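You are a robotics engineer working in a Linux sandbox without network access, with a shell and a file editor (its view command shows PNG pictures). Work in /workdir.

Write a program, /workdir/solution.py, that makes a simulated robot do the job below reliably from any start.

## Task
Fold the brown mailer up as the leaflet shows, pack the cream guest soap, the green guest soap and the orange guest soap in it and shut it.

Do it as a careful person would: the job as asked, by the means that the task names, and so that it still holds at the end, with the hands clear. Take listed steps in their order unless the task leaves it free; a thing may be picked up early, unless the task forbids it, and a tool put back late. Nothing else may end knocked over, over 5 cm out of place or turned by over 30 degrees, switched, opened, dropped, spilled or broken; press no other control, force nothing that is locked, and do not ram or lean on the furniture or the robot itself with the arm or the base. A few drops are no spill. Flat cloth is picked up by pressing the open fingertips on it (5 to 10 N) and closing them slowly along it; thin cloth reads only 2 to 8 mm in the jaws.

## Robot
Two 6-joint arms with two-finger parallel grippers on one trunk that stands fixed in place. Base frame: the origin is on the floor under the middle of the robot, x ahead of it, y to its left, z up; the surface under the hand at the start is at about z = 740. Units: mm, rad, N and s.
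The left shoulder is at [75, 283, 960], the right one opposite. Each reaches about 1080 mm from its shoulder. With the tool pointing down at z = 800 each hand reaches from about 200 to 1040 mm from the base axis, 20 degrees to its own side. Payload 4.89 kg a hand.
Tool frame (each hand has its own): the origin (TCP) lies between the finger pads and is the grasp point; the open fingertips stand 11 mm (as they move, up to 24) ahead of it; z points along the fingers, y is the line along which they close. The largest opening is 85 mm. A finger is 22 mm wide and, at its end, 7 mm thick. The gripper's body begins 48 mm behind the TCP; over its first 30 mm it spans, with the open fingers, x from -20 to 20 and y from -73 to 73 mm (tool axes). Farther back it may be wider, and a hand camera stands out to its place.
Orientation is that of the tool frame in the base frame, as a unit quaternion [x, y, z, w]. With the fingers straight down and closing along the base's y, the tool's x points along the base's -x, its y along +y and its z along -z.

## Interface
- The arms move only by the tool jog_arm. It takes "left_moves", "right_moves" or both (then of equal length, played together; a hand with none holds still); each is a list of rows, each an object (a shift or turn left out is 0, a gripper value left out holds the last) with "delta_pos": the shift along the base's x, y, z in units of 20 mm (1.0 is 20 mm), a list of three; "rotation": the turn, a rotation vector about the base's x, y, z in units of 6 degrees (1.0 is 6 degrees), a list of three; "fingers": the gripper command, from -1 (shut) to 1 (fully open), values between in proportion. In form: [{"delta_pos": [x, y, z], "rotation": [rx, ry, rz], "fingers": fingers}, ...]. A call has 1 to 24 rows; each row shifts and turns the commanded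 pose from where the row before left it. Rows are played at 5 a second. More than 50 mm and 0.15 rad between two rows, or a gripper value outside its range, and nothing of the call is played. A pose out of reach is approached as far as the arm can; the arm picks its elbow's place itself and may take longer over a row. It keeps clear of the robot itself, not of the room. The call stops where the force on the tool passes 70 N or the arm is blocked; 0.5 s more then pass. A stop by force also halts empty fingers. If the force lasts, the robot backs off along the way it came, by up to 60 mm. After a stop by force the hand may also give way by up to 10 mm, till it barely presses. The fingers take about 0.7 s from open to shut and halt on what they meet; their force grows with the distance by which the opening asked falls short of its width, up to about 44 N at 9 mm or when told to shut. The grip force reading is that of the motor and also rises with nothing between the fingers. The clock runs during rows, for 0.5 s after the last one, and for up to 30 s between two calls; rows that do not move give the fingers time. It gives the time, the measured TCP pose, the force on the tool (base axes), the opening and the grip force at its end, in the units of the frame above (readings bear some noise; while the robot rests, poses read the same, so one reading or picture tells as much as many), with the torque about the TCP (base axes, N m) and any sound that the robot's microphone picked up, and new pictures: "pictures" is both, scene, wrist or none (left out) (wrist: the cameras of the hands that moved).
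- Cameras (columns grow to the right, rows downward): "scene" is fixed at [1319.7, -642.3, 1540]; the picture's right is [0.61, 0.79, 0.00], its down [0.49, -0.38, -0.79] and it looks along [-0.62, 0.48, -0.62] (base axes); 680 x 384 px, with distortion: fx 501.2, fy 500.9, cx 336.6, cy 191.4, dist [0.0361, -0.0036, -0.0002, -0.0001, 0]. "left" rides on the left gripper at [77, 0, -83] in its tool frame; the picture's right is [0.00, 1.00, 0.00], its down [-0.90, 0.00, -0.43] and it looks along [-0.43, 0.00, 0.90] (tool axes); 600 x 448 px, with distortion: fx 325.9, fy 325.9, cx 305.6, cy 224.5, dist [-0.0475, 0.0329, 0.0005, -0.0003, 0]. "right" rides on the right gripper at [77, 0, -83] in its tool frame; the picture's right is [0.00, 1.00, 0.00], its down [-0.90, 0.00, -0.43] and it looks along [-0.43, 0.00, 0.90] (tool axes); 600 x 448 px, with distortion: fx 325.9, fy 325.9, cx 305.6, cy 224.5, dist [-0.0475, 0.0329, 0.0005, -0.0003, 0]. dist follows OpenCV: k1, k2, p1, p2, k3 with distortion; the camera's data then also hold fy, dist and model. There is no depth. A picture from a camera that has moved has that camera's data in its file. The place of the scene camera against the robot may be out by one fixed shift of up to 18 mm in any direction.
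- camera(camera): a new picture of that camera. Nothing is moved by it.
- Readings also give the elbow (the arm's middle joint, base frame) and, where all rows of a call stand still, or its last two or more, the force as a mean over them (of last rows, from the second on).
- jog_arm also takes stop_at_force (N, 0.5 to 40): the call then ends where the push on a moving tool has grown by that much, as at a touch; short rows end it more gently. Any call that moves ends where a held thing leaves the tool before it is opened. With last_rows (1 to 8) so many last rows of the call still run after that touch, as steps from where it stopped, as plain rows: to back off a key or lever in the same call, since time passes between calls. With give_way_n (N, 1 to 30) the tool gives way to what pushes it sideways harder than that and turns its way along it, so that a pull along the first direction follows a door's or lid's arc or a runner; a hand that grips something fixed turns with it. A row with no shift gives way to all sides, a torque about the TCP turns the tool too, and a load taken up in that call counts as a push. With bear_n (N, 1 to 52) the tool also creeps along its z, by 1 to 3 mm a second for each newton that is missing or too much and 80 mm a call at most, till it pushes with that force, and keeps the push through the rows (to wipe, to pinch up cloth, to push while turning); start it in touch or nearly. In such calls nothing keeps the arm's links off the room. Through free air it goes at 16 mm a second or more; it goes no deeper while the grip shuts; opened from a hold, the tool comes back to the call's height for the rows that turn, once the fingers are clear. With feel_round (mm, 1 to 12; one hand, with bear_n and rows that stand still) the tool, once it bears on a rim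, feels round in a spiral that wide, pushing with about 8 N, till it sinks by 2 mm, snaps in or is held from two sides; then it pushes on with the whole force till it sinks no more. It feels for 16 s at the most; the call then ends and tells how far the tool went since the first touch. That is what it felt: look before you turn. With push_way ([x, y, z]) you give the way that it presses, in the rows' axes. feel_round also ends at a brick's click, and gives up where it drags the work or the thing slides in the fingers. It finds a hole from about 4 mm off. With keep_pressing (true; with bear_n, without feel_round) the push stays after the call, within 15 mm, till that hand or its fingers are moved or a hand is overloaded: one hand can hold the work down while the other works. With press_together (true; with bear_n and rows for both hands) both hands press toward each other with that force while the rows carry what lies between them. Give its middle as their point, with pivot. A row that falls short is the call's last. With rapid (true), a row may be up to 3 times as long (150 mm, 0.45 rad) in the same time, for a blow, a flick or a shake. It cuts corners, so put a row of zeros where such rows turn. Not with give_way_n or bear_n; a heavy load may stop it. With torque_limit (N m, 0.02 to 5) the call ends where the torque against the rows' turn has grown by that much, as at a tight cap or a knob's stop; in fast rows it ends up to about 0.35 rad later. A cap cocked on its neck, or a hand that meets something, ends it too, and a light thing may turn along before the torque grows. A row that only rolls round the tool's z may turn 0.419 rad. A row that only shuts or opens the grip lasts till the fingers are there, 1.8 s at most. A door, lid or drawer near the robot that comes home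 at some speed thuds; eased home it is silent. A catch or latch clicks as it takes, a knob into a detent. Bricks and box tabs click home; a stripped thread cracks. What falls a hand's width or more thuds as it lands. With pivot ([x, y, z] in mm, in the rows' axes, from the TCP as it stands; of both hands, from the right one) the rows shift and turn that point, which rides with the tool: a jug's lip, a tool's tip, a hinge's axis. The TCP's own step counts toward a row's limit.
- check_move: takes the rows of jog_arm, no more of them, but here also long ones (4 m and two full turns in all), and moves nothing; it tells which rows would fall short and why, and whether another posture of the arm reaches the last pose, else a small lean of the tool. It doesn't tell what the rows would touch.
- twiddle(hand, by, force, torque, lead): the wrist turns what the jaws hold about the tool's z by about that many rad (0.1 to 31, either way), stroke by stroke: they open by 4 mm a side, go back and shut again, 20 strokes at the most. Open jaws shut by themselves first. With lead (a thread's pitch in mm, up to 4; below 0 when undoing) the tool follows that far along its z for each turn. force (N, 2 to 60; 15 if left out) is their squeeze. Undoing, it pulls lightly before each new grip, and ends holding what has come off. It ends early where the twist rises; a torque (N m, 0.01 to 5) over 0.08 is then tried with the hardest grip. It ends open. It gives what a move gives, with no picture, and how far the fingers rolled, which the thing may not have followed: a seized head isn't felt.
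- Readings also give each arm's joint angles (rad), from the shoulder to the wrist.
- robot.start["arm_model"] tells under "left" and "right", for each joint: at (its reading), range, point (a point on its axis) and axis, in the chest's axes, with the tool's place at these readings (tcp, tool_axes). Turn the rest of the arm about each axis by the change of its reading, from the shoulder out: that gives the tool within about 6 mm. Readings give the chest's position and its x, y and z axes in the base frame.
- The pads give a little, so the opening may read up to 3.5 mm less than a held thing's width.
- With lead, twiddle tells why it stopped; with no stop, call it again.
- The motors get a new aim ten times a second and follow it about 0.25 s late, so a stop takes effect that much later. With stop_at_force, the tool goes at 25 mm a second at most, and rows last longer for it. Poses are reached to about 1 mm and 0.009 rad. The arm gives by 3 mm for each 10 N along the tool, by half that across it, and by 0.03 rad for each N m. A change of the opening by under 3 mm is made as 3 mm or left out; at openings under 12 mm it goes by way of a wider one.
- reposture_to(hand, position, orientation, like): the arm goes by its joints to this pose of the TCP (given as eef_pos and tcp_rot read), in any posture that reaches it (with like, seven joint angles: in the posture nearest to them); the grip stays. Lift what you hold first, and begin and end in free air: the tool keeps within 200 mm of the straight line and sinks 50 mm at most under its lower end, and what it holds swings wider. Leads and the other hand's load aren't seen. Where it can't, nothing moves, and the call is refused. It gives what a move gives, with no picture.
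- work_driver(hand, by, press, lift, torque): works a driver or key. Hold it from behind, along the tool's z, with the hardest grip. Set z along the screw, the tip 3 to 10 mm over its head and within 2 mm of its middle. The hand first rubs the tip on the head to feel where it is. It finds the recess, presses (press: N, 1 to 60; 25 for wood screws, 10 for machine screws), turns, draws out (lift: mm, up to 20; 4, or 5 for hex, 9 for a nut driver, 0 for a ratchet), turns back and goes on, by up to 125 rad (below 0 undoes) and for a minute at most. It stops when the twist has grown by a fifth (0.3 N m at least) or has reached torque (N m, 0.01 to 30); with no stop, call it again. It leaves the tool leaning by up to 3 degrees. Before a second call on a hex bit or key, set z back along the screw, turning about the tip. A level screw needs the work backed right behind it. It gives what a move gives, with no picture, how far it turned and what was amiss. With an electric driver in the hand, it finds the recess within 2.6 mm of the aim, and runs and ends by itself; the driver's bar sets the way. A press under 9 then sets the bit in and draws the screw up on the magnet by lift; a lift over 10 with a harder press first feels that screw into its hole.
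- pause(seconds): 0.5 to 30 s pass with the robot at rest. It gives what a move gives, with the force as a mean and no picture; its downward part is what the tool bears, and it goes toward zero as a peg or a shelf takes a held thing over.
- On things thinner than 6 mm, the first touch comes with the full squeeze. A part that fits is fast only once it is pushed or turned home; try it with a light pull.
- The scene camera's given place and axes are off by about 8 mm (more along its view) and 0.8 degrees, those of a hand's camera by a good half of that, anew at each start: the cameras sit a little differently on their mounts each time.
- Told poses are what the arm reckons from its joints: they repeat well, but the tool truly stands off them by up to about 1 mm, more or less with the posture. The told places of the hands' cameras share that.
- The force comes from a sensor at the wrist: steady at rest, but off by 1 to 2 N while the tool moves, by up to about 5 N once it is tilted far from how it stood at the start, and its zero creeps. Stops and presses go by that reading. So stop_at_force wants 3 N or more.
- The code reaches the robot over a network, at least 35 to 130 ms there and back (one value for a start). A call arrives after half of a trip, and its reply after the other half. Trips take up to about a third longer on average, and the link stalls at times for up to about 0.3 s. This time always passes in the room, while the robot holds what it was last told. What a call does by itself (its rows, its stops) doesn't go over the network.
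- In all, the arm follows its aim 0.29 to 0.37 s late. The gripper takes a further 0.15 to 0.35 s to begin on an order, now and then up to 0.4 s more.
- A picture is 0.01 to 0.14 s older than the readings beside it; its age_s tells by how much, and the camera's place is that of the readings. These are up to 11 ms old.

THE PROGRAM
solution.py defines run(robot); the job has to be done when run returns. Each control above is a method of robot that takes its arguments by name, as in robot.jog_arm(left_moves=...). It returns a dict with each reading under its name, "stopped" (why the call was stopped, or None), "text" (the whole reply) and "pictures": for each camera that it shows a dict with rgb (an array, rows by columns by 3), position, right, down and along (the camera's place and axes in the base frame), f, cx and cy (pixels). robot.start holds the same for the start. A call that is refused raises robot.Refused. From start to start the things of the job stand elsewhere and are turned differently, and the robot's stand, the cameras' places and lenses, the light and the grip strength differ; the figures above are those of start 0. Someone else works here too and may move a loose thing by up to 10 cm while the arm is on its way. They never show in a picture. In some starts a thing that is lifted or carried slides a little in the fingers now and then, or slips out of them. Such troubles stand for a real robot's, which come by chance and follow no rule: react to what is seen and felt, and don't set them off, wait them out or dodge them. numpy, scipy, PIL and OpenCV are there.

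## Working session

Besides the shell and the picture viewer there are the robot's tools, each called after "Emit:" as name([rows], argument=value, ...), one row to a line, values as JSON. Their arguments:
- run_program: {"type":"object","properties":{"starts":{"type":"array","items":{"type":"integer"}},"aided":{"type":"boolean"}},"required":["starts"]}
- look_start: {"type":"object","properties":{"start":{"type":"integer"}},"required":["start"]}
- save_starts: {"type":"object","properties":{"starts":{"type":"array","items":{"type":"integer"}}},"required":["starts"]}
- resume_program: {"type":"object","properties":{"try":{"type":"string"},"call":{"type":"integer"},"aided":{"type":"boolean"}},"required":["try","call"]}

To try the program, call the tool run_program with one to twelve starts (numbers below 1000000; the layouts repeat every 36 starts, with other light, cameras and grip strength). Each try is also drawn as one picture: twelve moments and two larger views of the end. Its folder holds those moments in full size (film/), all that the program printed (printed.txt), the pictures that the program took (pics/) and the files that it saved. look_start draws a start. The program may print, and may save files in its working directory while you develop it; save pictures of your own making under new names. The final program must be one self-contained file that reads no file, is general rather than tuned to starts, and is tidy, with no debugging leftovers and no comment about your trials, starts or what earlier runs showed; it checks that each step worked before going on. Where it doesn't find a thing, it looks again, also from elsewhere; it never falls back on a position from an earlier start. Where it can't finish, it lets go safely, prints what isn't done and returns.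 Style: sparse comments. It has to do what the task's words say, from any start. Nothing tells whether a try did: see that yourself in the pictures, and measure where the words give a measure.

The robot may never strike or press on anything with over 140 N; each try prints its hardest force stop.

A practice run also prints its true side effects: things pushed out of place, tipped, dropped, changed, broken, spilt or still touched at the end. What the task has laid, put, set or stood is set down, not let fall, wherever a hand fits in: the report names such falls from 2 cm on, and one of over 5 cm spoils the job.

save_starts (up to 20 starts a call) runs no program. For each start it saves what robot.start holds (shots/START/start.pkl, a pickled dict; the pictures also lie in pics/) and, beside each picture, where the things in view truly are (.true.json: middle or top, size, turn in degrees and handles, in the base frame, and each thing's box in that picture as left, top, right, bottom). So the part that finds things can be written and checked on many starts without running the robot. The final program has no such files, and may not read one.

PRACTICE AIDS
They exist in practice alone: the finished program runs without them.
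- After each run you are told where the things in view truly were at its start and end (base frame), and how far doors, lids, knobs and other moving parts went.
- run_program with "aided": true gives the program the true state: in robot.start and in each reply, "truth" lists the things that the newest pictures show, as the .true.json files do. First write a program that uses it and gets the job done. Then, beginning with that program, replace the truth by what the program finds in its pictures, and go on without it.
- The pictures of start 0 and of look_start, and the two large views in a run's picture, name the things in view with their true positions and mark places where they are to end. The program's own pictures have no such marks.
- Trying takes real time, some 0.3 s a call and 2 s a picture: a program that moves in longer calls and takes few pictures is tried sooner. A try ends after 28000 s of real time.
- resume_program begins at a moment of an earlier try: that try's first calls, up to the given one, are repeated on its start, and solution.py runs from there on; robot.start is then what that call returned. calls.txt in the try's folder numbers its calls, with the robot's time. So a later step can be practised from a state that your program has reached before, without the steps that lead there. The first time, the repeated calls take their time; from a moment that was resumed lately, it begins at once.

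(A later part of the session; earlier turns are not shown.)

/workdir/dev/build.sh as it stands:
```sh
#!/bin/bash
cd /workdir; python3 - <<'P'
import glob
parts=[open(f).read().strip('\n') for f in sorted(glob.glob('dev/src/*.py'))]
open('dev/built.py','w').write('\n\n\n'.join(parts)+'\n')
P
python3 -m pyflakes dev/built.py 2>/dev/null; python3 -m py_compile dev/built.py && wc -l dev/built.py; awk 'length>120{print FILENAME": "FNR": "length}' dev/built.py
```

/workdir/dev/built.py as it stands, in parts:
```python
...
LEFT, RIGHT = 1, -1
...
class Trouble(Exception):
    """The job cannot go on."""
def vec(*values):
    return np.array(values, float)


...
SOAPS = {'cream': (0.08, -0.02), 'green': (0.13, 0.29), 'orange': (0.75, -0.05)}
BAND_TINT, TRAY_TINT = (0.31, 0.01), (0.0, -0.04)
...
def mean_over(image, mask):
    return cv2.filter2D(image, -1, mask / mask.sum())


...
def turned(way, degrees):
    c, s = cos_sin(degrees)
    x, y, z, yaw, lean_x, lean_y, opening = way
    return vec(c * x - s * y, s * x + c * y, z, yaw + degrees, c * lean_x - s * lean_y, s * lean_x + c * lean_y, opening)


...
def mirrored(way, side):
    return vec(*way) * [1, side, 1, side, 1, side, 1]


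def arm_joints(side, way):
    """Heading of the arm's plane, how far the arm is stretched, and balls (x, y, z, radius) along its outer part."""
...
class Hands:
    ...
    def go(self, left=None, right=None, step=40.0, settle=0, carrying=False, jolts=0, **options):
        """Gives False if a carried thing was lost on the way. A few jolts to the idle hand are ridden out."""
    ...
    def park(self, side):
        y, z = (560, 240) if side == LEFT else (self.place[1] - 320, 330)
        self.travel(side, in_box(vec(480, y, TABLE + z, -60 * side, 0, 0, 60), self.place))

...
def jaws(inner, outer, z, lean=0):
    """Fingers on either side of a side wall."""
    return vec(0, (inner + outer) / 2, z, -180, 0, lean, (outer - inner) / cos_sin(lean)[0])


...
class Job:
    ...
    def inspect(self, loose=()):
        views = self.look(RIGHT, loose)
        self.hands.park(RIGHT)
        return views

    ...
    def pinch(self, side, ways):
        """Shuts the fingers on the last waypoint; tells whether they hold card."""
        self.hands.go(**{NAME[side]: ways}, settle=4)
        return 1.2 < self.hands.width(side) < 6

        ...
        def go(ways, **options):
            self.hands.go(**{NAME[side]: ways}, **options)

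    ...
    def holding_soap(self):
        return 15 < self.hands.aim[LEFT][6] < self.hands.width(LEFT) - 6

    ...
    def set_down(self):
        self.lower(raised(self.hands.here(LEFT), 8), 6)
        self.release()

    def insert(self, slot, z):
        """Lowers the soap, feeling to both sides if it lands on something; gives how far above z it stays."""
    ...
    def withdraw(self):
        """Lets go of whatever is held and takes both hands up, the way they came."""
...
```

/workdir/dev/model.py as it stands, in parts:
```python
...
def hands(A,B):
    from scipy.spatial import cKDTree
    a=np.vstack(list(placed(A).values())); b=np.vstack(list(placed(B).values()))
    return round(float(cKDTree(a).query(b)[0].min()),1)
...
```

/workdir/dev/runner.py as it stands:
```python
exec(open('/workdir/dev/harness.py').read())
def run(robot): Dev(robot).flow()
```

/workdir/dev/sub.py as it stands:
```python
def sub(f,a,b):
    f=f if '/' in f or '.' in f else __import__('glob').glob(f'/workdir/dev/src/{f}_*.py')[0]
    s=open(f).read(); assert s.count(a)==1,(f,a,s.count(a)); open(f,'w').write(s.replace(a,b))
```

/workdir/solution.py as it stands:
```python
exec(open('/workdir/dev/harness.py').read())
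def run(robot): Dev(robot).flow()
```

View /workdir/runs/074_start107/film.png

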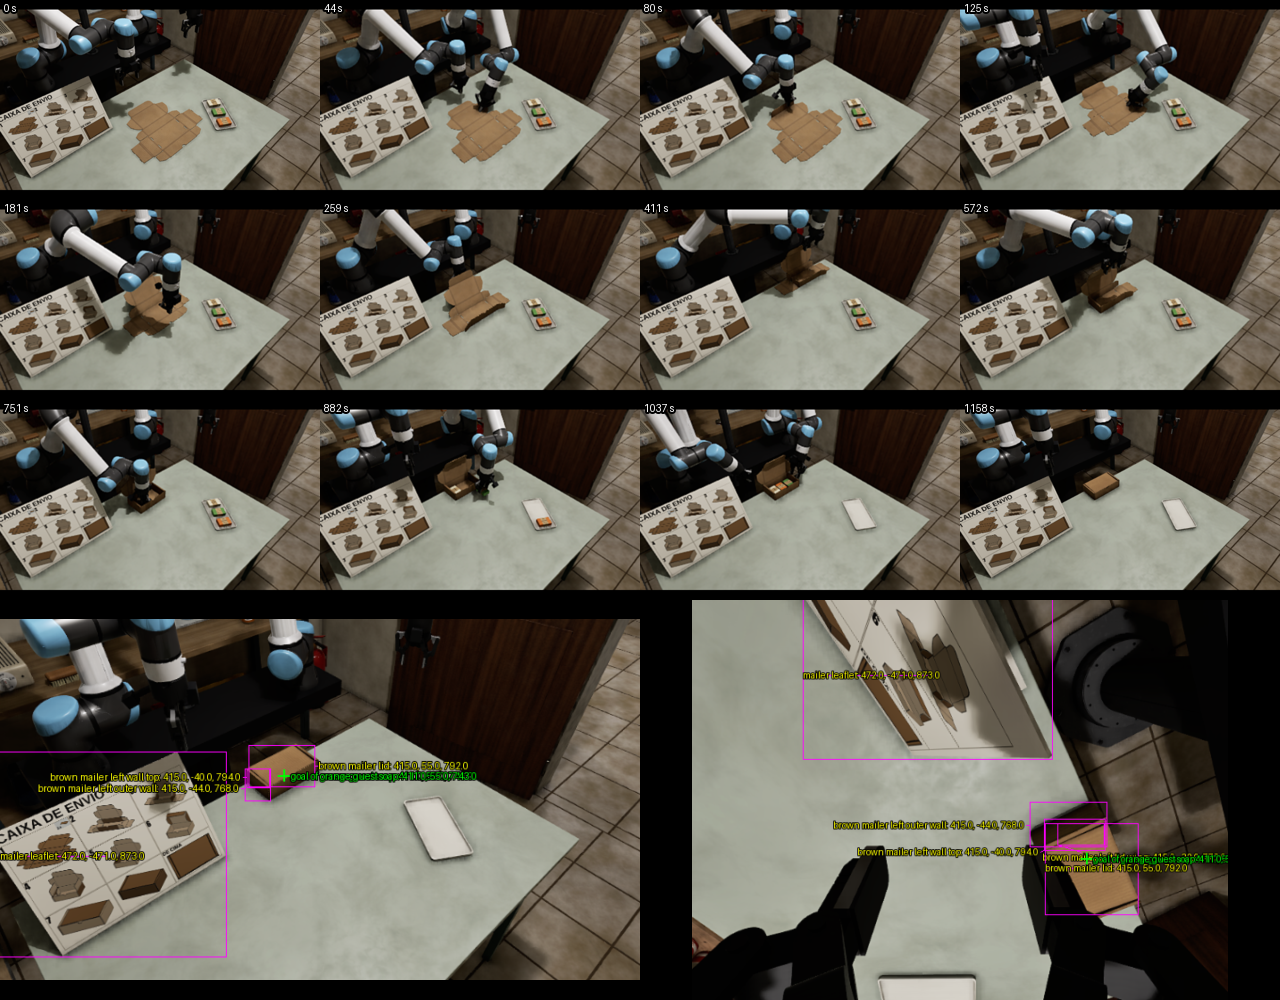

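```bash
cd /workdir; for n in 339 345 386 806 1046; do sed -n ${n}p dev/built.py; done; python3 - <<'E'
import sys; sys.path.insert(0,'dev')
from sub import sub
sub('h','''        for _ in range(4):
            try:
                if step(*arguments):
                    return
            except Blocked:
                self.withdraw()
                self.hands.park(LEFT)
                self.inspect()
        raise Trouble('it did not come out right in four attempts')
''','''        blocked = False
        for _ in range(5):
            try:
                if blocked:
                    self.withdraw()
                    self.hands.park(LEFT)
                    self.inspect()
                    blocked = False
                if step(*arguments):
                    return
            except Blocked:
                blocked = True
        raise Trouble('it did not come out right in five attempts')
''')
sub('h','''        if self.holding_soap():
            self.set_down()
        for side in (hands.blocked''','''        if self.holding_soap():
            with suppress(Blocked):
                self.set_down()
        for side in (hands.blocked''')
sub('h','''        try:
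            self.hands.go(left=[way], step=8, carrying=True, stop_at_force=force)
        except Blocked:
            pass
''','''        with suppress(Blocked):
            self.hands.go(left=[way], step=8, carrying=True, stop_at_force=force)
''')
sub('a','import re\n','import re\nfrom contextlib import suppress\n')
E
grep -n "# " dev/built.py | grep -v -- "-----" | cut -c1-160
```

```text
            pattern = ends[..., None] * (vec(*SOAPS[colour]) - TRAY_TINT) + band[..., None] * (vec(*BAND_TINT) - TRAY_TINT)
            return (2 * gain * match - gain ** 2 * energy) / (spread + 0.05 * energy) - 2 * mean_over(unfit, ends + band)
    return vec(c * x - s * y, s * x + c * y, z, yaw + degrees, c * lean_x - s * lean_y, s * lean_x + c * lean_y, opening)
        lines = [[turned(vec(d, aside, 0, 0, 0, 0, 0), direction)[:3] for aside in range(-30, 31, 10)] for d in distances]
        held = self.pinch(side, [mirrored(jaws(*way), side) for way in ((143, 180, 24), (148, 168, 26), (158, 158, 28))])
291:# Tints are (red over blue, green over both), with the table as white.
503:            # A stop sets both aims back to where the hands are, falling short only that hand's.
572:# Views from three sides tell how a hand's camera truly sits.
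586:# Creases spring back by two fifths, so whatever has to stand square is folded to about 150 degrees.
598:# (lid, flap, mm along the flap, lean) while the lid is brought down
655:# Footprints as (rear, front, half width)
687:        # The leaflet is a tent, 265 mm high and 190 mm deep.
760:    # ---- looking
840:    # ---- moving the mailer
867:    # ---- folding
1040:            # Pressing the ears down draws the long walls square, which leaves room for the wall top.
1087:        # A wall that springs back would jam against a finger that rises close to it.
1133:    # ---- packing
1283:    # ---- shutting
1352:    # ---- the whole job
```

```bash
cd /workdir; python3 - <<'E'
import sys; sys.path.insert(0,'dev')
from sub import sub
sub('d','''            pattern = ends[..., None] * (vec(*SOAPS[colour]) - TRAY_TINT) + band[..., None] * (vec(*BAND_TINT) - TRAY_TINT)
''','''            pattern = np.dstack([ends, band]) @ (vec(SOAPS[colour], BAND_TINT) - TRAY_TINT)
''')
sub('d','''            return (2 * gain * match - gain ** 2 * energy) / (spread + 0.05 * energy) - 2 * mean_over(unfit, ends + band)
''','''            explained = (2 * gain * match - gain ** 2 * energy) / (spread + 0.05 * energy)
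            return explained - 2 * mean_over(unfit, ends + band)
''')
sub('e','''    return vec(c * x - s * y, s * x + c * y, z, yaw + degrees, c * lean_x - s * lean_y, s * lean_x + c * lean_y, opening)
''','''    return vec(c * x - s * y, s * x + c * y, z, yaw + degrees,
               c * lean_x - s * lean_y, s * lean_x + c * lean_y, opening)
''')
sub('h','''        lines = [[turned(vec(d, aside, 0, 0, 0, 0, 0), direction)[:3] for aside in range(-30, 31, 10)] for d in distances]
''','''        lines = [[turned(vec(d, aside, 0, 0, 0, 0, 0), direction)[:3] for aside in range(-30, 31, 10)]
                 for d in distances]
''')
sub('h','''        held = self.pinch(side, [mirrored(jaws(*way), side) for way in ((143, 180, 24), (148, 168, 26), (158, 158, 28))])
        if not held:
''','''        closing = (143, 180, 24), (148, 168, 26), (158, 158, 28)
        if not self.pinch(side, [mirrored(jaws(*way), side) for way in closing]):
''')
sub('f','''    while arm_joints(LEFT, way)[1] > 803:
        way = way + (vec(0, 0, 0, 0, *inward, 0) if leaning else vec(*5 * inward, 0, 0, 0, 0, 0))
    return way
''','''    step = vec(0, 0, 0, 0, *inward, 0) if leaning else vec(*5 * inward, 0, 0, 0, 0, 0)
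    for count in range(80):
        if arm_joints(LEFT, way + count * step)[1] <= 803:
            return way + count * step
    raise Trouble('the soap is out of reach')
''')
sub('h','''            job.withdraw()
            return
''','''            with suppress(robot.Refused):
                job.withdraw()
            return
''')
E
dev/build.sh; sed -n '/^def run/,$p' dev/built.py; grep -n "within_reach" dev/built.py
```

```text
1420 dev/built.py
def run(robot):
    job = Job(robot)
    steps = list(job.steps())
    for i, (name, *step) in enumerate(steps):
        try:
            job.attempt(*step)
        except (Trouble, robot.Refused) as trouble:
            print(f'Stopped at {name}: {trouble}. Not done: ' + ', '.join(step[0] for step in steps[i:]) + '.')
            with suppress(robot.Refused):
                job.withdraw()
            return
    print('The mailer is folded, holds the three soaps and is shut.')
631:def within_reach(way, leaning=False):
646:    return within_reach(vec(*soap[:2], TABLE + z, yaw, *-8 * vec(*cos_sin(yaw)), opening), leaning=True)
1158:            score, soap = find_soap(self.view_from(LEFT, in_box(within_reach(way), self.place)), colour, spot, 240)
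1170:        hands.go(left=[in_box(within_reach(backed(grip, 230)), self.place)])
1172:            hands.arrive(LEFT, [in_box(within_reach(backed(grip, 110)), self.place)])
1278:            hands.go(left=[in_box(within_reach(backed(hands.aim[LEFT], TABLE + 250 - hands.aim[LEFT][2])), self.place)])
```

```bash
cd /workdir; cp dev/built.py solution.py
```

```text
(no output)
```

Emit:
run_program(starts=[1000,1001,1002,1003,1004,1005,1006,1007,1008,1009,1010,1011])

```text
start 1000: the program ran to its end; ended at 1066 s after 419 calls; force stops 0; side effects: none; picture: runs/075_start1000/film.png
truly, at the start (base frame, mm): brown mailer middle [790.0, -260.0, 741.0], turned 90.0 degrees; cream guest soap middle [746.0, 133.0, 755.0], turned -79.0 degrees; brown mailer inside top [786.0, -260.0, 743.0], turned 90.0 degrees; green guest soap middle [819.0, 144.0, 755.0], turned -84.0 degrees; orange guest soap middle [892.0, 156.0, 755.0], turned -80.0 degrees; brown mailer left lid wing middle [624.0, -366.0, 741.0], turned to 0.0 degrees (shut 90.0, open 0.0); brown mailer left back ear middle [708.0, -380.0, 741.0], turned to 0.0 degrees (shut 90.0, open 0.0); brown mailer lid middle [626.0, -260.0, 741.0], turned to -0.0 degrees (shut 90.0, open 0.0); brown mailer back wall middle [707.0, -260.0, 741.0], turned to -0.0 degrees (shut 90.0, open 0.0); brown mailer tuck flap middle [548.0, -260.0, 741.0], turned to -0.0 degrees (shut 90.0, open 0.0); brown mailer left outer wall middle [790.0, -385.0, 741.0], turned to -0.0 degrees (shut 90.0, open 0.0); brown mailer left wall top middle [790.0, -415.0, 741.0], turned to 0.0 degrees (shut 90.0, open 0.0); brown mailer left inner wall middle [790.0, -444.0, 741.0], turned to 0.0 degrees (shut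 90.0, open 0.0); brown mailer right lid wing middle [624.0, -154.0, 741.0], turned to 0.0 degrees (shut 90.0, open 0.0); guest soap tray middle [819.0, 144.0, 746.0], turned -81.0 degrees; brown mailer right back ear middle [708.0, -140.0, 741.0], turned to 0.0 degrees (shut 90.0, open 0.0)
truly, at the end (base frame, mm): brown mailer middle [513.0, -9.0, 741.0], turned 90.0 degrees; cream guest soap middle [510.0, -67.0, 754.0], turned 178.0 degrees; brown mailer inside top [509.0, -9.0, 743.0], turned 90.0 degrees; green guest soap middle [510.0, 48.0, 754.0], turned -178.0 degrees; orange guest soap middle [510.0, -9.0, 754.0], turned -176.0 degrees; brown mailer left wall top middle [513.0, -104.0, 794.0], turned to 92.4 degrees (shut 90.0, open 0.0); brown mailer left outer wall middle [513.0, -108.0, 768.0], turned to 89.5 degrees (shut 90.0, open 0.0); brown mailer left lid wing middle [513.0, -97.0, 773.0], turned to 88.8 degrees (shut 90.0, open 0.0); brown mailer left inner wall middle [513.0, -101.0, 768.0], turned to 86.8 degrees (shut 90.0, open 0.0); brown mailer lid middle [512.0, -9.0, 792.0], turned to 91.5 degrees (shut 90.0, open 0.0)
truly, parts that move: brown mailer left lid wing turns from 90 (shut) to 0 (open) degrees: 0 at the start, -1.3 to 144.8 on the way, 88.8 at the end; brown mailer left back ear turns from 90 (shut) to 0 (open) degrees: 0 at the start, -25.6 to 157.3 on the way, 89.5 at the end; brown mailer lid turns from 90 (shut) to 0 (open) degrees: -0 at the start, -2.2 to 91.5 on the way, 91.5 at the end; brown mailer back wall turns from 90 (shut) to 0 (open) degrees: -0 at the start, -0.2 to 146.9 on the way, 90.9 at the end; brown mailer tuck flap turns from 90 (shut) to 0 (open) degrees: -0 at the start, -0 to 112.5 on the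 way, 88 at the end; brown mailer left outer wall turns from 90 (shut) to 0 (open) degrees: -0 at the start, -0.1 to 90.5 on the way, 89.5 at the end; brown mailer left wall top turns from 90 (shut) to 0 (open) degrees: 0 at the start, -2.4 to 96.4 on the way, 92.4 at the end; brown mailer left inner wall turns from 90 (shut) to 0 (open) degrees: 0 at the start, -0.1 to 109.7 on the way, 86.8 at the end
The mailer is folded, holds the three soaps and is shut.

start 1001: the program ran to its end; ended at 1078 s after 414 calls; force stops 0; side effects: none; picture: runs/075_start1001/film.png
truly, at the start (base frame, mm): brown mailer middle [790.0, -60.0, 741.0], turned 90.0 degrees; cream guest soap middle [661.0, 299.0, 755.0], turned -111.0 degrees; brown mailer inside top [786.0, -60.0, 743.0], turned 90.0 degrees; green guest soap middle [730.0, 270.0, 755.0], turned -116.0 degrees; orange guest soap middle [798.0, 242.0, 755.0], turned -112.0 degrees; brown mailer left back ear middle [708.0, -180.0, 741.0], turned to 0.0 degrees (shut 90.0, open 0.0); brown mailer left inner wall middle [790.0, -244.0, 741.0], turned to 0.0 degrees (shut 90.0, open 0.0); brown mailer left wall top middle [790.0, -215.0, 741.0], turned to 0.0 degrees (shut 90.0, open 0.0); brown mailer left outer wall middle [790.0, -185.0, 741.0], turned to -0.0 degrees (shut 90.0, open 0.0); brown mailer left lid wing middle [624.0, -166.0, 741.0], turned to 0.0 degrees (shut 90.0, open 0.0); brown mailer back wall middle [707.0, -60.0, 741.0], turned to -0.0 degrees (shut 90.0, open 0.0); brown mailer left front ear middle [872.0, -180.0, 741.0], turned to -0.0 degrees (shut 90.0, open 0.0); brown mailer lid middle [626.0, -60.0, 741.0], turned to -0.0 degrees (shut 90.0, open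 0.0); guest soap tray middle [730.0, 270.0, 746.0], turned -113.0 degrees; mailer leaflet middle [540.0, -490.0, 873.0], turned 90.0 degrees; brown mailer tuck flap middle [548.0, -60.0, 741.0], turned to -0.0 degrees (shut 90.0, open 0.0)
truly, at the end (base frame, mm): brown mailer middle [412.0, -22.0, 741.0], turned 89.0 degrees; cream guest soap middle [407.0, -78.0, 754.0], turned 177.0 degrees; brown mailer inside top [408.0, -22.0, 743.0], turned 89.0 degrees; green guest soap middle [410.0, 36.0, 754.0], turned -180.0 degrees; orange guest soap middle [410.0, -22.0, 754.0], turned 180.0 degrees; mailer leaflet middle [540.0, -490.0, 873.0], turned 90.0 degrees; brown mailer left wall top middle [411.0, -118.0, 794.0], turned to 93.7 degrees (shut 90.0, open 0.0); brown mailer left outer wall middle [411.0, -121.0, 768.0], turned to 89.5 degrees (shut 90.0, open 0.0); brown mailer left lid wing middle [410.0, -110.0, 773.0], turned to 88.8 degrees (shut 90.0, open 0.0); brown mailer left inner wall middle [411.0, -114.0, 768.0], turned to 85.5 degrees (shut 90.0, open 0.0); brown mailer lid middle [411.0, -22.0, 792.0], turned to 91.5 degrees (shut 90.0, open 0.0)
truly, parts that move: brown mailer left back ear turns from 90 (shut) to 0 (open) degrees: 0 at the start, -11.8 to 153.2 on the way, 89.5 at the end; brown mailer left inner wall turns from 90 (shut) to 0 (open) degrees: 0 at the start, 0 to 109.8 on the way, 85.5 at the end; brown mailer left wall top turns from 90 (shut) to 0 (open) degrees: 0 at the start, -1.9 to 98.2 on the way, 93.7 at the end; brown mailer left outer wall turns from 90 (shut) to 0 (open) degrees: -0 at the start, -0.1 to 90.5 on the way, 89.5 at the end; brown mailer left lid wing turns from 90 (shut) to 0 (open) degrees: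 0 at the start, -1.5 to 139.4 on the way, 88.8 at the end; brown mailer back wall turns from 90 (shut) to 0 (open) degrees: -0 at the start, -0.1 to 148 on the way, 90.9 at the end; brown mailer left front ear turns from 90 (shut) to 0 (open) degrees: -0 at the start, -27.9 to 147.4 on the way, 89.5 at the end; brown mailer lid turns from 90 (shut) to 0 (open) degrees: -0 at the start, -1.5 to 91.5 on the way, 91.5 at the end
The mailer is folded, holds the three soaps and is shut.

start 1002: the program ran to its end; ended at 1079 s after 408 calls; force stops 1, the hardest at 70 N; side effects: none; picture: runs/075_start1002/film.png
truly, at the start (base frame, mm): brown mailer middle [890.0, -210.0, 741.0], turned 90.0 degrees; cream guest soap middle [836.0, 92.0, 755.0], turned -25.0 degrees; brown mailer inside top [886.0, -210.0, 743.0], turned 90.0 degrees; green guest soap middle [869.0, 158.0, 755.0], turned -30.0 degrees; orange guest soap middle [903.0, 224.0, 755.0], turned -26.0 degrees; brown mailer left lid wing middle [724.0, -316.0, 741.0], turned to 0.0 degrees (shut 90.0, open 0.0); brown mailer tuck flap middle [648.0, -210.0, 741.0], turned to -0.0 degrees (shut 90.0, open 0.0); brown mailer lid middle [725.0, -210.0, 741.0], turned to -0.0 degrees (shut 90.0, open 0.0); brown mailer left back ear middle [808.0, -330.0, 741.0], turned to 0.0 degrees (shut 90.0, open 0.0); brown mailer back wall middle [807.0, -210.0, 741.0], turned to -0.0 degrees (shut 90.0, open 0.0); brown mailer right lid wing middle [724.0, -104.0, 741.0], turned to 0.0 degrees (shut 90.0, open 0.0); brown mailer left outer wall middle [890.0, -335.0, 741.0], turned to -0.0 degrees (shut 90.0, open 0.0); brown mailer left wall top middle [890.0, -365.0, 741.0],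 turned to 0.0 degrees (shut 90.0, open 0.0); brown mailer left inner wall middle [890.0, -394.0, 741.0], turned to 0.0 degrees (shut 90.0, open 0.0); brown mailer right back ear middle [808.0, -91.0, 741.0], turned to 0.0 degrees (shut 90.0, open 0.0); mailer leaflet middle [612.0, -649.0, 873.0], turned 87.0 degrees
truly, at the end (base frame, mm): brown mailer middle [575.0, 1.0, 741.0], turned 91.0 degrees; cream guest soap middle [579.0, -58.0, 754.0], turned 180.0 degrees; brown mailer inside top [571.0, 1.0, 743.0], turned 91.0 degrees; green guest soap middle [571.0, 57.0, 754.0], turned -176.0 degrees; orange guest soap middle [576.0, 0.0, 754.0], turned -178.0 degrees; brown mailer left wall top middle [577.0, -94.0, 794.0], turned to 92.1 degrees (shut 90.0, open 0.0); brown mailer left outer wall middle [577.0, -98.0, 768.0], turned to 89.5 degrees (shut 90.0, open 0.0); brown mailer left lid wing middle [577.0, -87.0, 773.0], turned to 88.8 degrees (shut 90.0, open 0.0); brown mailer left inner wall middle [577.0, -91.0, 768.0], turned to 87.1 degrees (shut 90.0, open 0.0); mailer leaflet middle [612.0, -649.0, 873.0], turned 87.0 degrees; brown mailer lid middle [575.0, 1.0, 792.0], turned to 91.5 degrees (shut 90.0, open 0.0)
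truly, parts that move: brown mailer left lid wing turns from 90 (shut) to 0 (open) degrees: 0 at the start, -2.2 to 143.6 on the way, 88.8 at the end; brown mailer tuck flap turns from 90 (shut) to 0 (open) degrees: -0 at the start, -0 to 108.3 on the way, 88 at the end; brown mailer lid turns from 90 (shut) to 0 (open) degrees: -0 at the start, -1.4 to 91.5 on the way, 91.5 at the end; brown mailer left back ear turns from 90 (shut) to 0 (open) degrees: 0 at the start, -27.8 to 149.9 on the way, 89.5 at the end; brown mailer back wall turns from 90 (shut) to 0 (open) degrees: -0 at the start, -0.1 to 147.9 on the way, 90.9 at the end; brown mailer right lid wing turns from 90 (shut) to 0 (open) degrees: 0 at the start, -14.4 to 140.9 on the way, 88.8 at the end; brown mailer left outer wall turns from 90 (shut) to 0 (open) degrees: -0 at the start, -0.1 to 90.5 on the way, 89.5 at the end; brown mailer left wall top turns from 90 (shut) to 0 (open) degrees: 0 at the start, -2.4 to 97.9 on the way, 92.1 at the end
The mailer is folded, holds the three soaps and is shut.

start 1003: the program ran to its end; ended at 1101 s after 412 calls; force stops 0; side effects: none; picture: runs/075_start1003/film.png
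truly, at the start (base frame, mm): brown mailer middle [840.0, -110.0, 741.0], turned 90.0 degrees; cream guest soap middle [681.0, 353.0, 755.0], turned -139.0 degrees; brown mailer inside top [836.0, -110.0, 743.0], turned 90.0 degrees; green guest soap middle [728.0, 296.0, 755.0], turned -144.0 degrees; orange guest soap middle [775.0, 239.0, 755.0], turned -140.0 degrees; brown mailer tuck flap middle [598.0, -110.0, 741.0], turned to -0.0 degrees (shut 90.0, open 0.0); brown mailer lid middle [676.0, -110.0, 741.0], turned to -0.0 degrees (shut 90.0, open 0.0); brown mailer left lid wing middle [674.0, -216.0, 741.0], turned to 0.0 degrees (shut 90.0, open 0.0); brown mailer right lid wing middle [674.0, -4.0, 741.0], turned to 0.0 degrees (shut 90.0, open 0.0); brown mailer back wall middle [757.0, -110.0, 741.0], turned to -0.0 degrees (shut 90.0, open 0.0); brown mailer left back ear middle [758.0, -230.0, 741.0], turned to 0.0 degrees (shut 90.0, open 0.0); brown mailer right back ear middle [758.0, 9.0, 741.0], turned to 0.0 degrees (shut 90.0, open 0.0); guest soap tray middle [728.0, 296.0, 746.0], turned -141.0 degrees; brown mailer left outer wall middle [840.0, -235.0, 741.0], turned to -0.0 degrees (shut 90.0, open 0.0); brown mailer right outer wall middle [840.0, 15.0, 741.0], turned to -0.0 degrees (shut 90.0, open 0.0); brown mailer left wall top middle [840.0, -265.0, 741.0], turned to 0.0 degrees (shut 90.0, open 0.0)
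truly, at the end (base frame, mm): brown mailer middle [466.0, 6.0, 741.0], turned 93.0 degrees; cream guest soap middle [466.0, -51.0, 754.0], turned -176.0 degrees; brown mailer inside top [462.0, 6.0, 743.0], turned 93.0 degrees; green guest soap middle [460.0, 58.0, 754.0], turned -177.0 degrees; orange guest soap middle [464.0, 3.0, 754.0], turned -175.0 degrees; mailer leaflet middle [538.0, -547.0, 873.0], turned 90.0 degrees; brown mailer left wall top middle [470.0, -89.0, 794.0], turned to 93.6 degrees (shut 90.0, open 0.0); brown mailer left outer wall middle [470.0, -92.0, 768.0], turned to 89.5 degrees (shut 90.0, open 0.0); brown mailer left lid wing middle [470.0, -81.0, 773.0], turned to 88.8 degrees (shut 90.0, open 0.0); brown mailer left inner wall middle [470.0, -85.0, 768.0], turned to 85.6 degrees (shut 90.0, open 0.0); brown mailer lid middle [465.0, 6.0, 792.0], turned to 91.1 degrees (shut 90.0, open 0.0); guest soap tray middle [729.0, 296.0, 746.0], turned -141.0 degrees
truly, parts that move: brown mailer tuck flap turns from 90 (shut) to 0 (open) degrees: -0 at the start, -0 to 114.2 on the way, 88.4 at the end; brown mailer lid turns from 90 (shut) to 0 (open) degrees: -0 at the start, -1.4 to 91.1 on the way, 91.1 at the end; brown mailer left lid wing turns from 90 (shut) to 0 (open) degrees: 0 at the start, -2.4 to 144 on the way, 88.8 at the end; brown mailer right lid wing turns from 90 (shut) to 0 (open) degrees: 0 at the start, -12.7 to 144.3 on the way, 88.8 at the end; brown mailer back wall turns from 90 (shut) to 0 (open) degrees: -0 at the start, -0 to 147.7 on the way, 91.3 at the end; brown mailer left back ear turns from 90 (shut) to 0 (open) degrees: 0 at the start, -27.8 to 152 on the way, 89.5 at the end; brown mailer right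 back ear turns from 90 (shut) to 0 (open) degrees: 0 at the start, -27.8 to 154.9 on the way, 89.5 at the end; brown mailer left outer wall turns from 90 (shut) to 0 (open) degrees: -0 at the start, -0.1 to 90.5 on the way, 89.5 at the end
The mailer is folded, holds the three soaps and is shut.

start 1004: the program ran to its end; ended at 1090 s after 406 calls; force stops 0; side effects: none; picture: runs/075_start1004/film.png
truly, at the start (base frame, mm): brown mailer middle [840.0, -210.0, 741.0], turned 90.0 degrees; cream guest soap middle [695.0, 147.0, 755.0], turned -70.0 degrees; brown mailer inside top [836.0, -210.0, 743.0], turned 90.0 degrees; green guest soap middle [765.0, 170.0, 755.0], turned -75.0 degrees; orange guest soap middle [835.0, 194.0, 755.0], turned -71.0 degrees; guest soap tray middle [765.0, 170.0, 746.0], turned -72.0 degrees; brown mailer lid middle [675.0, -210.0, 741.0], turned to -0.0 degrees (shut 90.0, open 0.0); brown mailer tuck flap middle [598.0, -210.0, 741.0], turned to -0.0 degrees (shut 90.0, open 0.0); brown mailer left lid wing middle [674.0, -316.0, 741.0], turned to 0.0 degrees (shut 90.0, open 0.0); brown mailer back wall middle [757.0, -210.0, 741.0], turned to -0.0 degrees (shut 90.0, open 0.0); brown mailer left back ear middle [758.0, -330.0, 741.0], turned to 0.0 degrees (shut 90.0, open 0.0); brown mailer right lid wing middle [674.0, -104.0, 741.0], turned to 0.0 degrees (shut 90.0, open 0.0); brown mailer right back ear middle [758.0, -91.0, 741.0], turned to 0.0 degrees (shut 90.0, open 0.0); brown mailer left outer wall middle [840.0, -335.0, 741.0], turned to -0.0 degrees (shut 90.0, open 0.0); brown mailer left wall top middle [840.0, -365.0, 741.0], turned to 0.0 degrees (shut 90.0, open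 0.0); brown mailer left inner wall middle [840.0, -394.0, 741.0], turned to 0.0 degrees (shut 90.0, open 0.0)
truly, at the end (base frame, mm): brown mailer middle [531.0, -6.0, 741.0], turned 90.0 degrees; cream guest soap middle [529.0, -62.0, 754.0], turned 180.0 degrees; brown mailer inside top [527.0, -6.0, 743.0], turned 90.0 degrees; green guest soap middle [527.0, 51.0, 754.0], turned -179.0 degrees; orange guest soap middle [529.0, -5.0, 754.0], turned -179.0 degrees; brown mailer left wall top middle [531.0, -102.0, 794.0], turned to 92.4 degrees (shut 90.0, open 0.0); brown mailer left outer wall middle [531.0, -105.0, 768.0], turned to 89.5 degrees (shut 90.0, open 0.0); brown mailer left lid wing middle [531.0, -94.0, 773.0], turned to 88.8 degrees (shut 90.0, open 0.0); brown mailer left inner wall middle [531.0, -98.0, 768.0], turned to 86.8 degrees (shut 90.0, open 0.0); mailer leaflet middle [590.0, -640.0, 873.0], turned 90.0 degrees; brown mailer lid middle [530.0, -6.0, 792.0], turned to 91.3 degrees (shut 90.0, open 0.0)
truly, parts that move: brown mailer lid turns from 90 (shut) to 0 (open) degrees: -0 at the start, -1.4 to 91.3 on the way, 91.3 at the end; brown mailer tuck flap turns from 90 (shut) to 0 (open) degrees: -0 at the start, -0 to 116.1 on the way, 88.2 at the end; brown mailer left lid wing turns from 90 (shut) to 0 (open) degrees: 0 at the start, -2.2 to 147.7 on the way, 88.8 at the end; brown mailer back wall turns from 90 (shut) to 0 (open) degrees: -0 at the start, -0.1 to 147.5 on the way, 91.1 at the end; brown mailer left back ear turns from 90 (shut) to 0 (open) degrees: 0 at the start, -27.4 to 152.3 on the way, 89.5 at the end; brown mailer right lid wing turns from 90 (shut) to 0 (open) degrees: 0 at the start, -15.4 to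 144.7 on the way, 88.8 at the end; brown mailer right back ear turns from 90 (shut) to 0 (open) degrees: 0 at the start, -27.4 to 154.1 on the way, 89.5 at the end; brown mailer left outer wall turns from 90 (shut) to 0 (open) degrees: -0 at the start, -0.1 to 90.5 on the way, 89.5 at the end
The mailer is folded, holds the three soaps and is shut.

start 1005: the program ran to its end; ended at 1131 s after 425 calls; force stops 0; side effects: none; picture: runs/075_start1005/film.png
truly, at the start (base frame, mm): brown mailer middle [892.0, -267.0, 741.0], turned 89.0 degrees; cream guest soap middle [958.0, 118.0, 755.0], turned 77.0 degrees; brown mailer inside top [888.0, -267.0, 743.0], turned 89.0 degrees; green guest soap middle [886.0, 137.0, 755.0], turned 72.0 degrees; orange guest soap middle [815.0, 156.0, 755.0], turned 76.0 degrees; brown mailer tuck flap middle [650.0, -264.0, 741.0], turned to -0.0 degrees (shut 90.0, open 0.0); brown mailer lid middle [728.0, -265.0, 741.0], turned to -0.0 degrees (shut 90.0, open 0.0); brown mailer left lid wing middle [725.0, -372.0, 741.0], turned to 0.0 degrees (shut 90.0, open 0.0); brown mailer right lid wing middle [728.0, -159.0, 741.0], turned to 0.0 degrees (shut 90.0, open 0.0); brown mailer back wall middle [809.0, -266.0, 741.0], turned to -0.0 degrees (shut 90.0, open 0.0); brown mailer left back ear middle [809.0, -386.0, 741.0], turned to 0.0 degrees (shut 90.0, open 0.0); brown mailer right back ear middle [812.0, -147.0, 741.0], turned to 0.0 degrees (shut 90.0, open 0.0); brown mailer left outer wall middle [891.0, -392.0, 741.0], turned to -0.0 degrees (shut 90.0, open 0.0); brown mailer left wall top middle [891.0, -422.0, 741.0], turned to 0.0 degrees (shut 90.0, open 0.0); brown mailer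 left inner wall middle [890.0, -451.0, 741.0], turned to 0.0 degrees (shut 90.0, open 0.0); brown mailer right outer wall middle [894.0, -142.0, 741.0], turned to -0.0 degrees (shut 90.0, open 0.0)
truly, at the end (base frame, mm): brown mailer middle [575.0, 6.0, 741.0], turned 91.0 degrees; cream guest soap middle [572.0, -49.0, 754.0], turned -3.0 degrees; brown mailer inside top [571.0, 6.0, 743.0], turned 91.0 degrees; green guest soap middle [574.0, 57.0, 754.0], turned 0.0 degrees; orange guest soap middle [574.0, 7.0, 754.0], turned -3.0 degrees; brown mailer left wall top middle [575.0, -89.0, 794.0], turned to 92.3 degrees (shut 90.0, open 0.0); brown mailer left outer wall middle [575.0, -93.0, 768.0], turned to 89.5 degrees (shut 90.0, open 0.0); brown mailer left lid wing middle [575.0, -81.0, 773.0], turned to 88.8 degrees (shut 90.0, open 0.0); brown mailer left inner wall middle [575.0, -85.0, 768.0], turned to 86.9 degrees (shut 90.0, open 0.0); brown mailer lid middle [574.0, 6.0, 792.0], turned to 91.5 degrees (shut 90.0, open 0.0)
truly, parts that move: brown mailer tuck flap turns from 90 (shut) to 0 (open) degrees: -0 at the start, -0 to 106.3 on the way, 88 at the end; brown mailer lid turns from 90 (shut) to 0 (open) degrees: -0 at the start, -1.4 to 91.5 on the way, 91.5 at the end; brown mailer left lid wing turns from 90 (shut) to 0 (open) degrees: 0 at the start, -1.8 to 142 on the way, 88.8 at the end; brown mailer right lid wing turns from 90 (shut) to 0 (open) degrees: 0 at the start, -14.3 to 143.9 on the way, 88.8 at the end; brown mailer back wall turns from 90 (shut) to 0 (open) degrees: -0 at the start, -0.1 to 146.7 on the way, 90.9 at the end; brown mailer left back ear turns from 90 (shut) to 0 (open) degrees: 0 at the start, -25.1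 to 151.8 on the way, 89.5 at the end; brown mailer right back ear turns from 90 (shut) to 0 (open) degrees: 0 at the start, -25.1 to 150.7 on the way, 89.5 at the end; brown mailer left outer wall turns from 90 (shut) to 0 (open) degrees: -0 at the start, -0.1 to 90.5 on the way, 89.5 at the end
The mailer is folded, holds the three soaps and is shut.

start 1006: the program ran to its end; ended at 1080 s after 420 calls; force stops 0; side effects: none; picture: runs/075_start1006/film.png
truly, at the start (base frame, mm): brown mailer middle [890.0, -110.0, 741.0], turned 90.0 degrees; cream guest soap middle [945.0, 216.0, 755.0], turned 25.0 degrees; brown mailer inside top [886.0, -110.0, 743.0], turned 90.0 degrees; green guest soap middle [916.0, 284.0, 755.0], turned 20.0 degrees; orange guest soap middle [887.0, 352.0, 755.0], turned 24.0 degrees; brown mailer tuck flap middle [648.0, -110.0, 741.0], turned to -0.0 degrees (shut 90.0, open 0.0); brown mailer left lid wing middle [724.0, -216.0, 741.0], turned to 0.0 degrees (shut 90.0, open 0.0); brown mailer lid middle [726.0, -110.0, 741.0], turned to -0.0 degrees (shut 90.0, open 0.0); brown mailer right lid wing middle [724.0, -4.0, 741.0], turned to 0.0 degrees (shut 90.0, open 0.0); brown mailer back wall middle [807.0, -110.0, 741.0], turned to -0.0 degrees (shut 90.0, open 0.0); brown mailer left back ear middle [808.0, -230.0, 741.0], turned to 0.0 degrees (shut 90.0, open 0.0); guest soap tray middle [916.0, 284.0, 746.0], turned 23.0 degrees; brown mailer right back ear middle [808.0, 9.0, 741.0], turned to 0.0 degrees (shut 90.0, open 0.0)
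truly, at the end (base frame, mm): brown mailer middle [514.0, 3.0, 741.0], turned 89.0 degrees; cream guest soap middle [512.0, -58.0, 754.0], turned 176.0 degrees; brown mailer inside top [510.0, 3.0, 743.0], turned 89.0 degrees; green guest soap middle [512.0, 58.0, 754.0], turned -178.0 degrees; orange guest soap middle [512.0, 1.0, 754.0], turned 177.0 degrees; brown mailer left wall top middle [513.0, -92.0, 794.0], turned to 93.2 degrees (shut 90.0, open 0.0); mailer leaflet middle [626.0, -548.0, 873.0], turned 93.0 degrees; brown mailer left outer wall middle [513.0, -96.0, 768.0], turned to 89.5 degrees (shut 90.0, open 0.0); brown mailer left lid wing middle [513.0, -84.0, 773.0], turned to 88.8 degrees (shut 90.0, open 0.0); brown mailer left inner wall middle [513.0, -88.0, 768.0], turned to 86.1 degrees (shut 90.0, open 0.0); brown mailer lid middle [513.0, 3.0, 792.0], turned to 91.5 degrees (shut 90.0, open 0.0)
truly, parts that move: brown mailer tuck flap turns from 90 (shut) to 0 (open) degrees: -0 at the start, -0 to 110.5 on the way, 88 at the end; brown mailer left lid wing turns from 90 (shut) to 0 (open) degrees: 0 at the start, -2.9 to 143.8 on the way, 88.8 at the end; brown mailer lid turns from 90 (shut) to 0 (open) degrees: -0 at the start, -1.4 to 91.5 on the way, 91.5 at the end; brown mailer right lid wing turns from 90 (shut) to 0 (open) degrees: 0 at the start, -13.1 to 141 on the way, 88.8 at the end; brown mailer back wall turns from 90 (shut) to 0 (open) degrees: -0 at the start, -0.1 to 147.5 on the way, 90.9 at the end; brown mailer left back ear turns from 90 (shut) to 0 (open) degrees: 0 at the start, -27.6 to 153.9 on the way, 89.5 at the end; brown mailer right back ear turns from 90 (shut) to 0 (open) degrees: 0 at the start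, -27.6 to 151.1 on the way, 89.5 at the end; brown mailer right outer wall turns from 90 (shut) to 0 (open) degrees: -0 at the start, -0.1 to 90.5 on the way, 89.5 at the end
The mailer is folded, holds the three soaps and is shut.

start 1007: the program ran to its end; ended at 1218 s after 458 calls; force stops 0; side effects: none; picture: runs/075_start1007/film.png
truly, at the start (base frame, mm): brown mailer middle [790.0, -60.0, 741.0], turned 90.0 degrees; cream guest soap middle [810.0, 281.0, 755.0], turned -118.0 degrees; brown mailer inside top [786.0, -60.0, 743.0], turned 90.0 degrees; green guest soap middle [874.0, 244.0, 755.0], turned -123.0 degrees; orange guest soap middle [938.0, 207.0, 755.0], turned -119.0 degrees; brown mailer left lid wing middle [624.0, -166.0, 741.0], turned to 0.0 degrees (shut 90.0, open 0.0); brown mailer tuck flap middle [548.0, -60.0, 741.0], turned to -0.0 degrees (shut 90.0, open 0.0); brown mailer lid middle [626.0, -60.0, 741.0], turned to -0.0 degrees (shut 90.0, open 0.0); brown mailer right lid wing middle [624.0, 46.0, 741.0], turned to 0.0 degrees (shut 90.0, open 0.0); brown mailer right back ear middle [708.0, 60.0, 741.0], turned to 0.0 degrees (shut 90.0, open 0.0); brown mailer left back ear middle [708.0, -180.0, 741.0], turned to 0.0 degrees (shut 90.0, open 0.0); brown mailer right inner wall middle [790.0, 124.0, 741.0], turned to 0.0 degrees (shut 90.0, open 0.0); brown mailer back wall middle [707.0, -60.0, 741.0], turned to -0.0 degrees (shut 90.0, open 0.0); brown mailer right wall top middle [790.0, 95.0, 741.0], turned to 0.0 degrees (shut 90.0, open 0.0); mailer leaflet middle [472.0, -471.0, 873.0], turned 90.0 degrees; brown mailer right outer wall middle [790.0, 65.0, 741.0], turned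 to -0.0 degrees (shut 90.0, open 0.0)
truly, at the end (base frame, mm): brown mailer middle [416.0, 66.0, 741.0], turned 89.0 degrees; cream guest soap middle [409.0, 11.0, 754.0], turned -3.0 degrees; brown mailer inside top [412.0, 66.0, 743.0], turned 89.0 degrees; green guest soap middle [418.0, 123.0, 754.0], turned -179.0 degrees; orange guest soap middle [414.0, 67.0, 754.0], turned 179.0 degrees; mailer leaflet middle [472.0, -471.0, 873.0], turned 90.0 degrees; brown mailer left wall top middle [414.0, -29.0, 794.0], turned to 93.6 degrees (shut 90.0, open 0.0); brown mailer left outer wall middle [414.0, -32.0, 768.0], turned to 89.5 degrees (shut 90.0, open 0.0); brown mailer left lid wing middle [414.0, -21.0, 773.0], turned to 88.8 degrees (shut 90.0, open 0.0); brown mailer left inner wall middle [415.0, -25.0, 768.0], turned to 85.7 degrees (shut 90.0, open 0.0); brown mailer lid middle [415.0, 66.0, 792.0], turned to 91.5 degrees (shut 90.0, open 0.0)
truly, parts that move: brown mailer left lid wing turns from 90 (shut) to 0 (open) degrees: 0 at the start, -2 to 143.9 on the way, 88.8 at the end; brown mailer tuck flap turns from 90 (shut) to 0 (open) degrees: -0 at the start, -0 to 110.6 on the way, 88 at the end; brown mailer lid turns from 90 (shut) to 0 (open) degrees: -0 at the start, -1.5 to 91.5 on the way, 91.5 at the end; brown mailer right lid wing turns from 90 (shut) to 0 (open) degrees: 0 at the start, -12.6 to 139.6 on the way, 88.8 at the end; brown mailer right back ear turns from 90 (shut) to 0 (open) degrees: 0 at the start, -27.1 to 152.2 on the way, 89.5 at the end; brown mailer left back ear turns from 90 (shut) to 0 (open) degrees: 0 at the start, -27.1 to 151.8 on the way, 89.5 at the end; brown mailer right inner wall turns from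 90 (shut) to 0 (open) degrees: 0 at the start, 0 to 107.6 on the way, 96.9 at the end; brown mailer back wall turns from 90 (shut) to 0 (open) degrees: -0 at the start, -0.1 to 147.4 on the way, 90.9 at the end
The mailer is folded, holds the three soaps and is shut.

start 1008: the program ran to its end; ended at 831 s after 320 calls; force stops 0; side effects: none; picture: runs/075_start1008/film.png
truly, at the start (base frame, mm): brown mailer middle [790.0, -60.0, 741.0], turned 90.0 degrees; cream guest soap middle [724.0, 289.0, 755.0], turned 100.0 degrees; brown mailer inside top [786.0, -60.0, 743.0], turned 90.0 degrees; green guest soap middle [651.0, 279.0, 755.0], turned 95.0 degrees; orange guest soap middle [578.0, 268.0, 755.0], turned 99.0 degrees; brown mailer left lid wing middle [624.0, -166.0, 741.0], turned to 0.0 degrees (shut 90.0, open 0.0); brown mailer tuck flap middle [548.0, -60.0, 741.0], turned to -0.0 degrees (shut 90.0, open 0.0); brown mailer lid middle [626.0, -60.0, 741.0], turned to -0.0 degrees (shut 90.0, open 0.0); brown mailer left back ear middle [708.0, -180.0, 741.0], turned to 0.0 degrees (shut 90.0, open 0.0); brown mailer back wall middle [707.0, -60.0, 741.0], turned to -0.0 degrees (shut 90.0, open 0.0); brown mailer right lid wing middle [624.0, 46.0, 741.0], turned to 0.0 degrees (shut 90.0, open 0.0); brown mailer left outer wall middle [790.0, -185.0, 741.0], turned to -0.0 degrees (shut 90.0, open 0.0); brown mailer left wall top middle [790.0, -215.0, 741.0], turned to 0.0 degrees (shut 90.0, open 0.0); brown mailer left inner wall middle [790.0, -244.0, 741.0], turned to 0.0 degrees (shut 90.0, open 0.0); brown mailer right back ear middle [708.0, 59.0, 741.0], turned to 0.0 degrees (shut 90.0, open 0.0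); guest soap tray middle [651.0, 279.0, 746.0], turned 98.0 degrees
truly, at the end (base frame, mm): brown mailer middle [438.0, 17.0, 741.0], turned 91.0 degrees; cream guest soap middle [724.0, 289.0, 755.0], turned 100.0 degrees; brown mailer inside top [434.0, 16.0, 743.0], turned 91.0 degrees; green guest soap middle [651.0, 279.0, 755.0], turned 95.0 degrees; orange guest soap middle [421.0, -34.0, 754.0], turned 6.0 degrees; brown mailer tuck flap middle [389.0, 15.0, 924.0], turned to 30.8 degrees (shut 90.0, open 0.0); brown mailer lid middle [379.0, 15.0, 849.0], turned to -1.3 degrees (shut 90.0, open 0.0); brown mailer front wall middle [495.0, 18.0, 768.0], turned to 89.7 degrees (shut 90.0, open 0.0); brown mailer left lid wing middle [381.0, -91.0, 851.0], turned to -1.1 degrees (shut 90.0, open 0.0); brown mailer right lid wing middle [377.0, 121.0, 851.0], turned to -0.6 degrees (shut 90.0, open 0.0); brown mailer left wall top middle [440.0, -79.0, 795.0], turned to 82.4 degrees (shut 90.0, open 0.0); brown mailer right wall top middle [436.0, 112.0, 795.0], turned to 81.5 degrees (shut 90.0, open 0.0); brown mailer left front ear middle [472.0, -78.0, 767.0], turned to 89.5 degrees (shut 90.0, open 0.0); brown mailer right front ear middle [468.0, 112.0, 767.0], turned to 89.5 degrees (shut 90.0, open 0.0); brown mailer left inner wall middle [440.0, -75.0, 769.0], turned to 96.8 degrees (shut 90.0, open 0.0); brown mailer right inner wall middle [436.0, 108.0, 769.0], turned to 97.6 degrees (shut 90.0, open 0.0)
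truly, parts that move: brown mailer left lid wing turns from 90 (shut) to 0 (open) degrees: 0 at the start, -2.4 to 0.1 on the way, -1.1 at the end; brown mailer tuck flap turns from 90 (shut) to 0 (open) degrees: -0 at the start, -0 to 89.9 on the way, 30.8 at the end; brown mailer lid turns from 90 (shut) to 0 (open) degrees: -0 at the start, -1.5 to 9.4 on the way, -1.3 at the end; brown mailer left back ear turns from 90 (shut) to 0 (open) degrees: 0 at the start, -10.3 to 152.7 on the way, 89.5 at the end; brown mailer back wall turns from 90 (shut) to 0 (open) degrees: -0 at the start, -0.2 to 146.9 on the way, 89.3 at the end; brown mailer right lid wing turns from 90 (shut) to 0 (open) degrees: 0 at the start, -10.3 to 1.2 on the way, -0.6 at the end; brown mailer left outer wall turns from 90 (shut) to 0 (open) degrees: -0 at the start, -0.1 to 90.5 on the way, 89.5 at the end; brown mailer left wall top turns from 90 (shut) to 0 (open) degrees: 0 at the start, -1.4 to 98.1 on the way, 82.4 at the end
Stopped at packing the cream soap: the cream soap is not to be seen. Not done: packing the cream soap, packing the green soap, packing the orange soap, folding the left wing, folding the right wing, shutting the lid.

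start 1009: the program ran to its end; ended at 602 s after 222 calls; force stops 0; side effects: none; picture: runs/075_start1009/film.png
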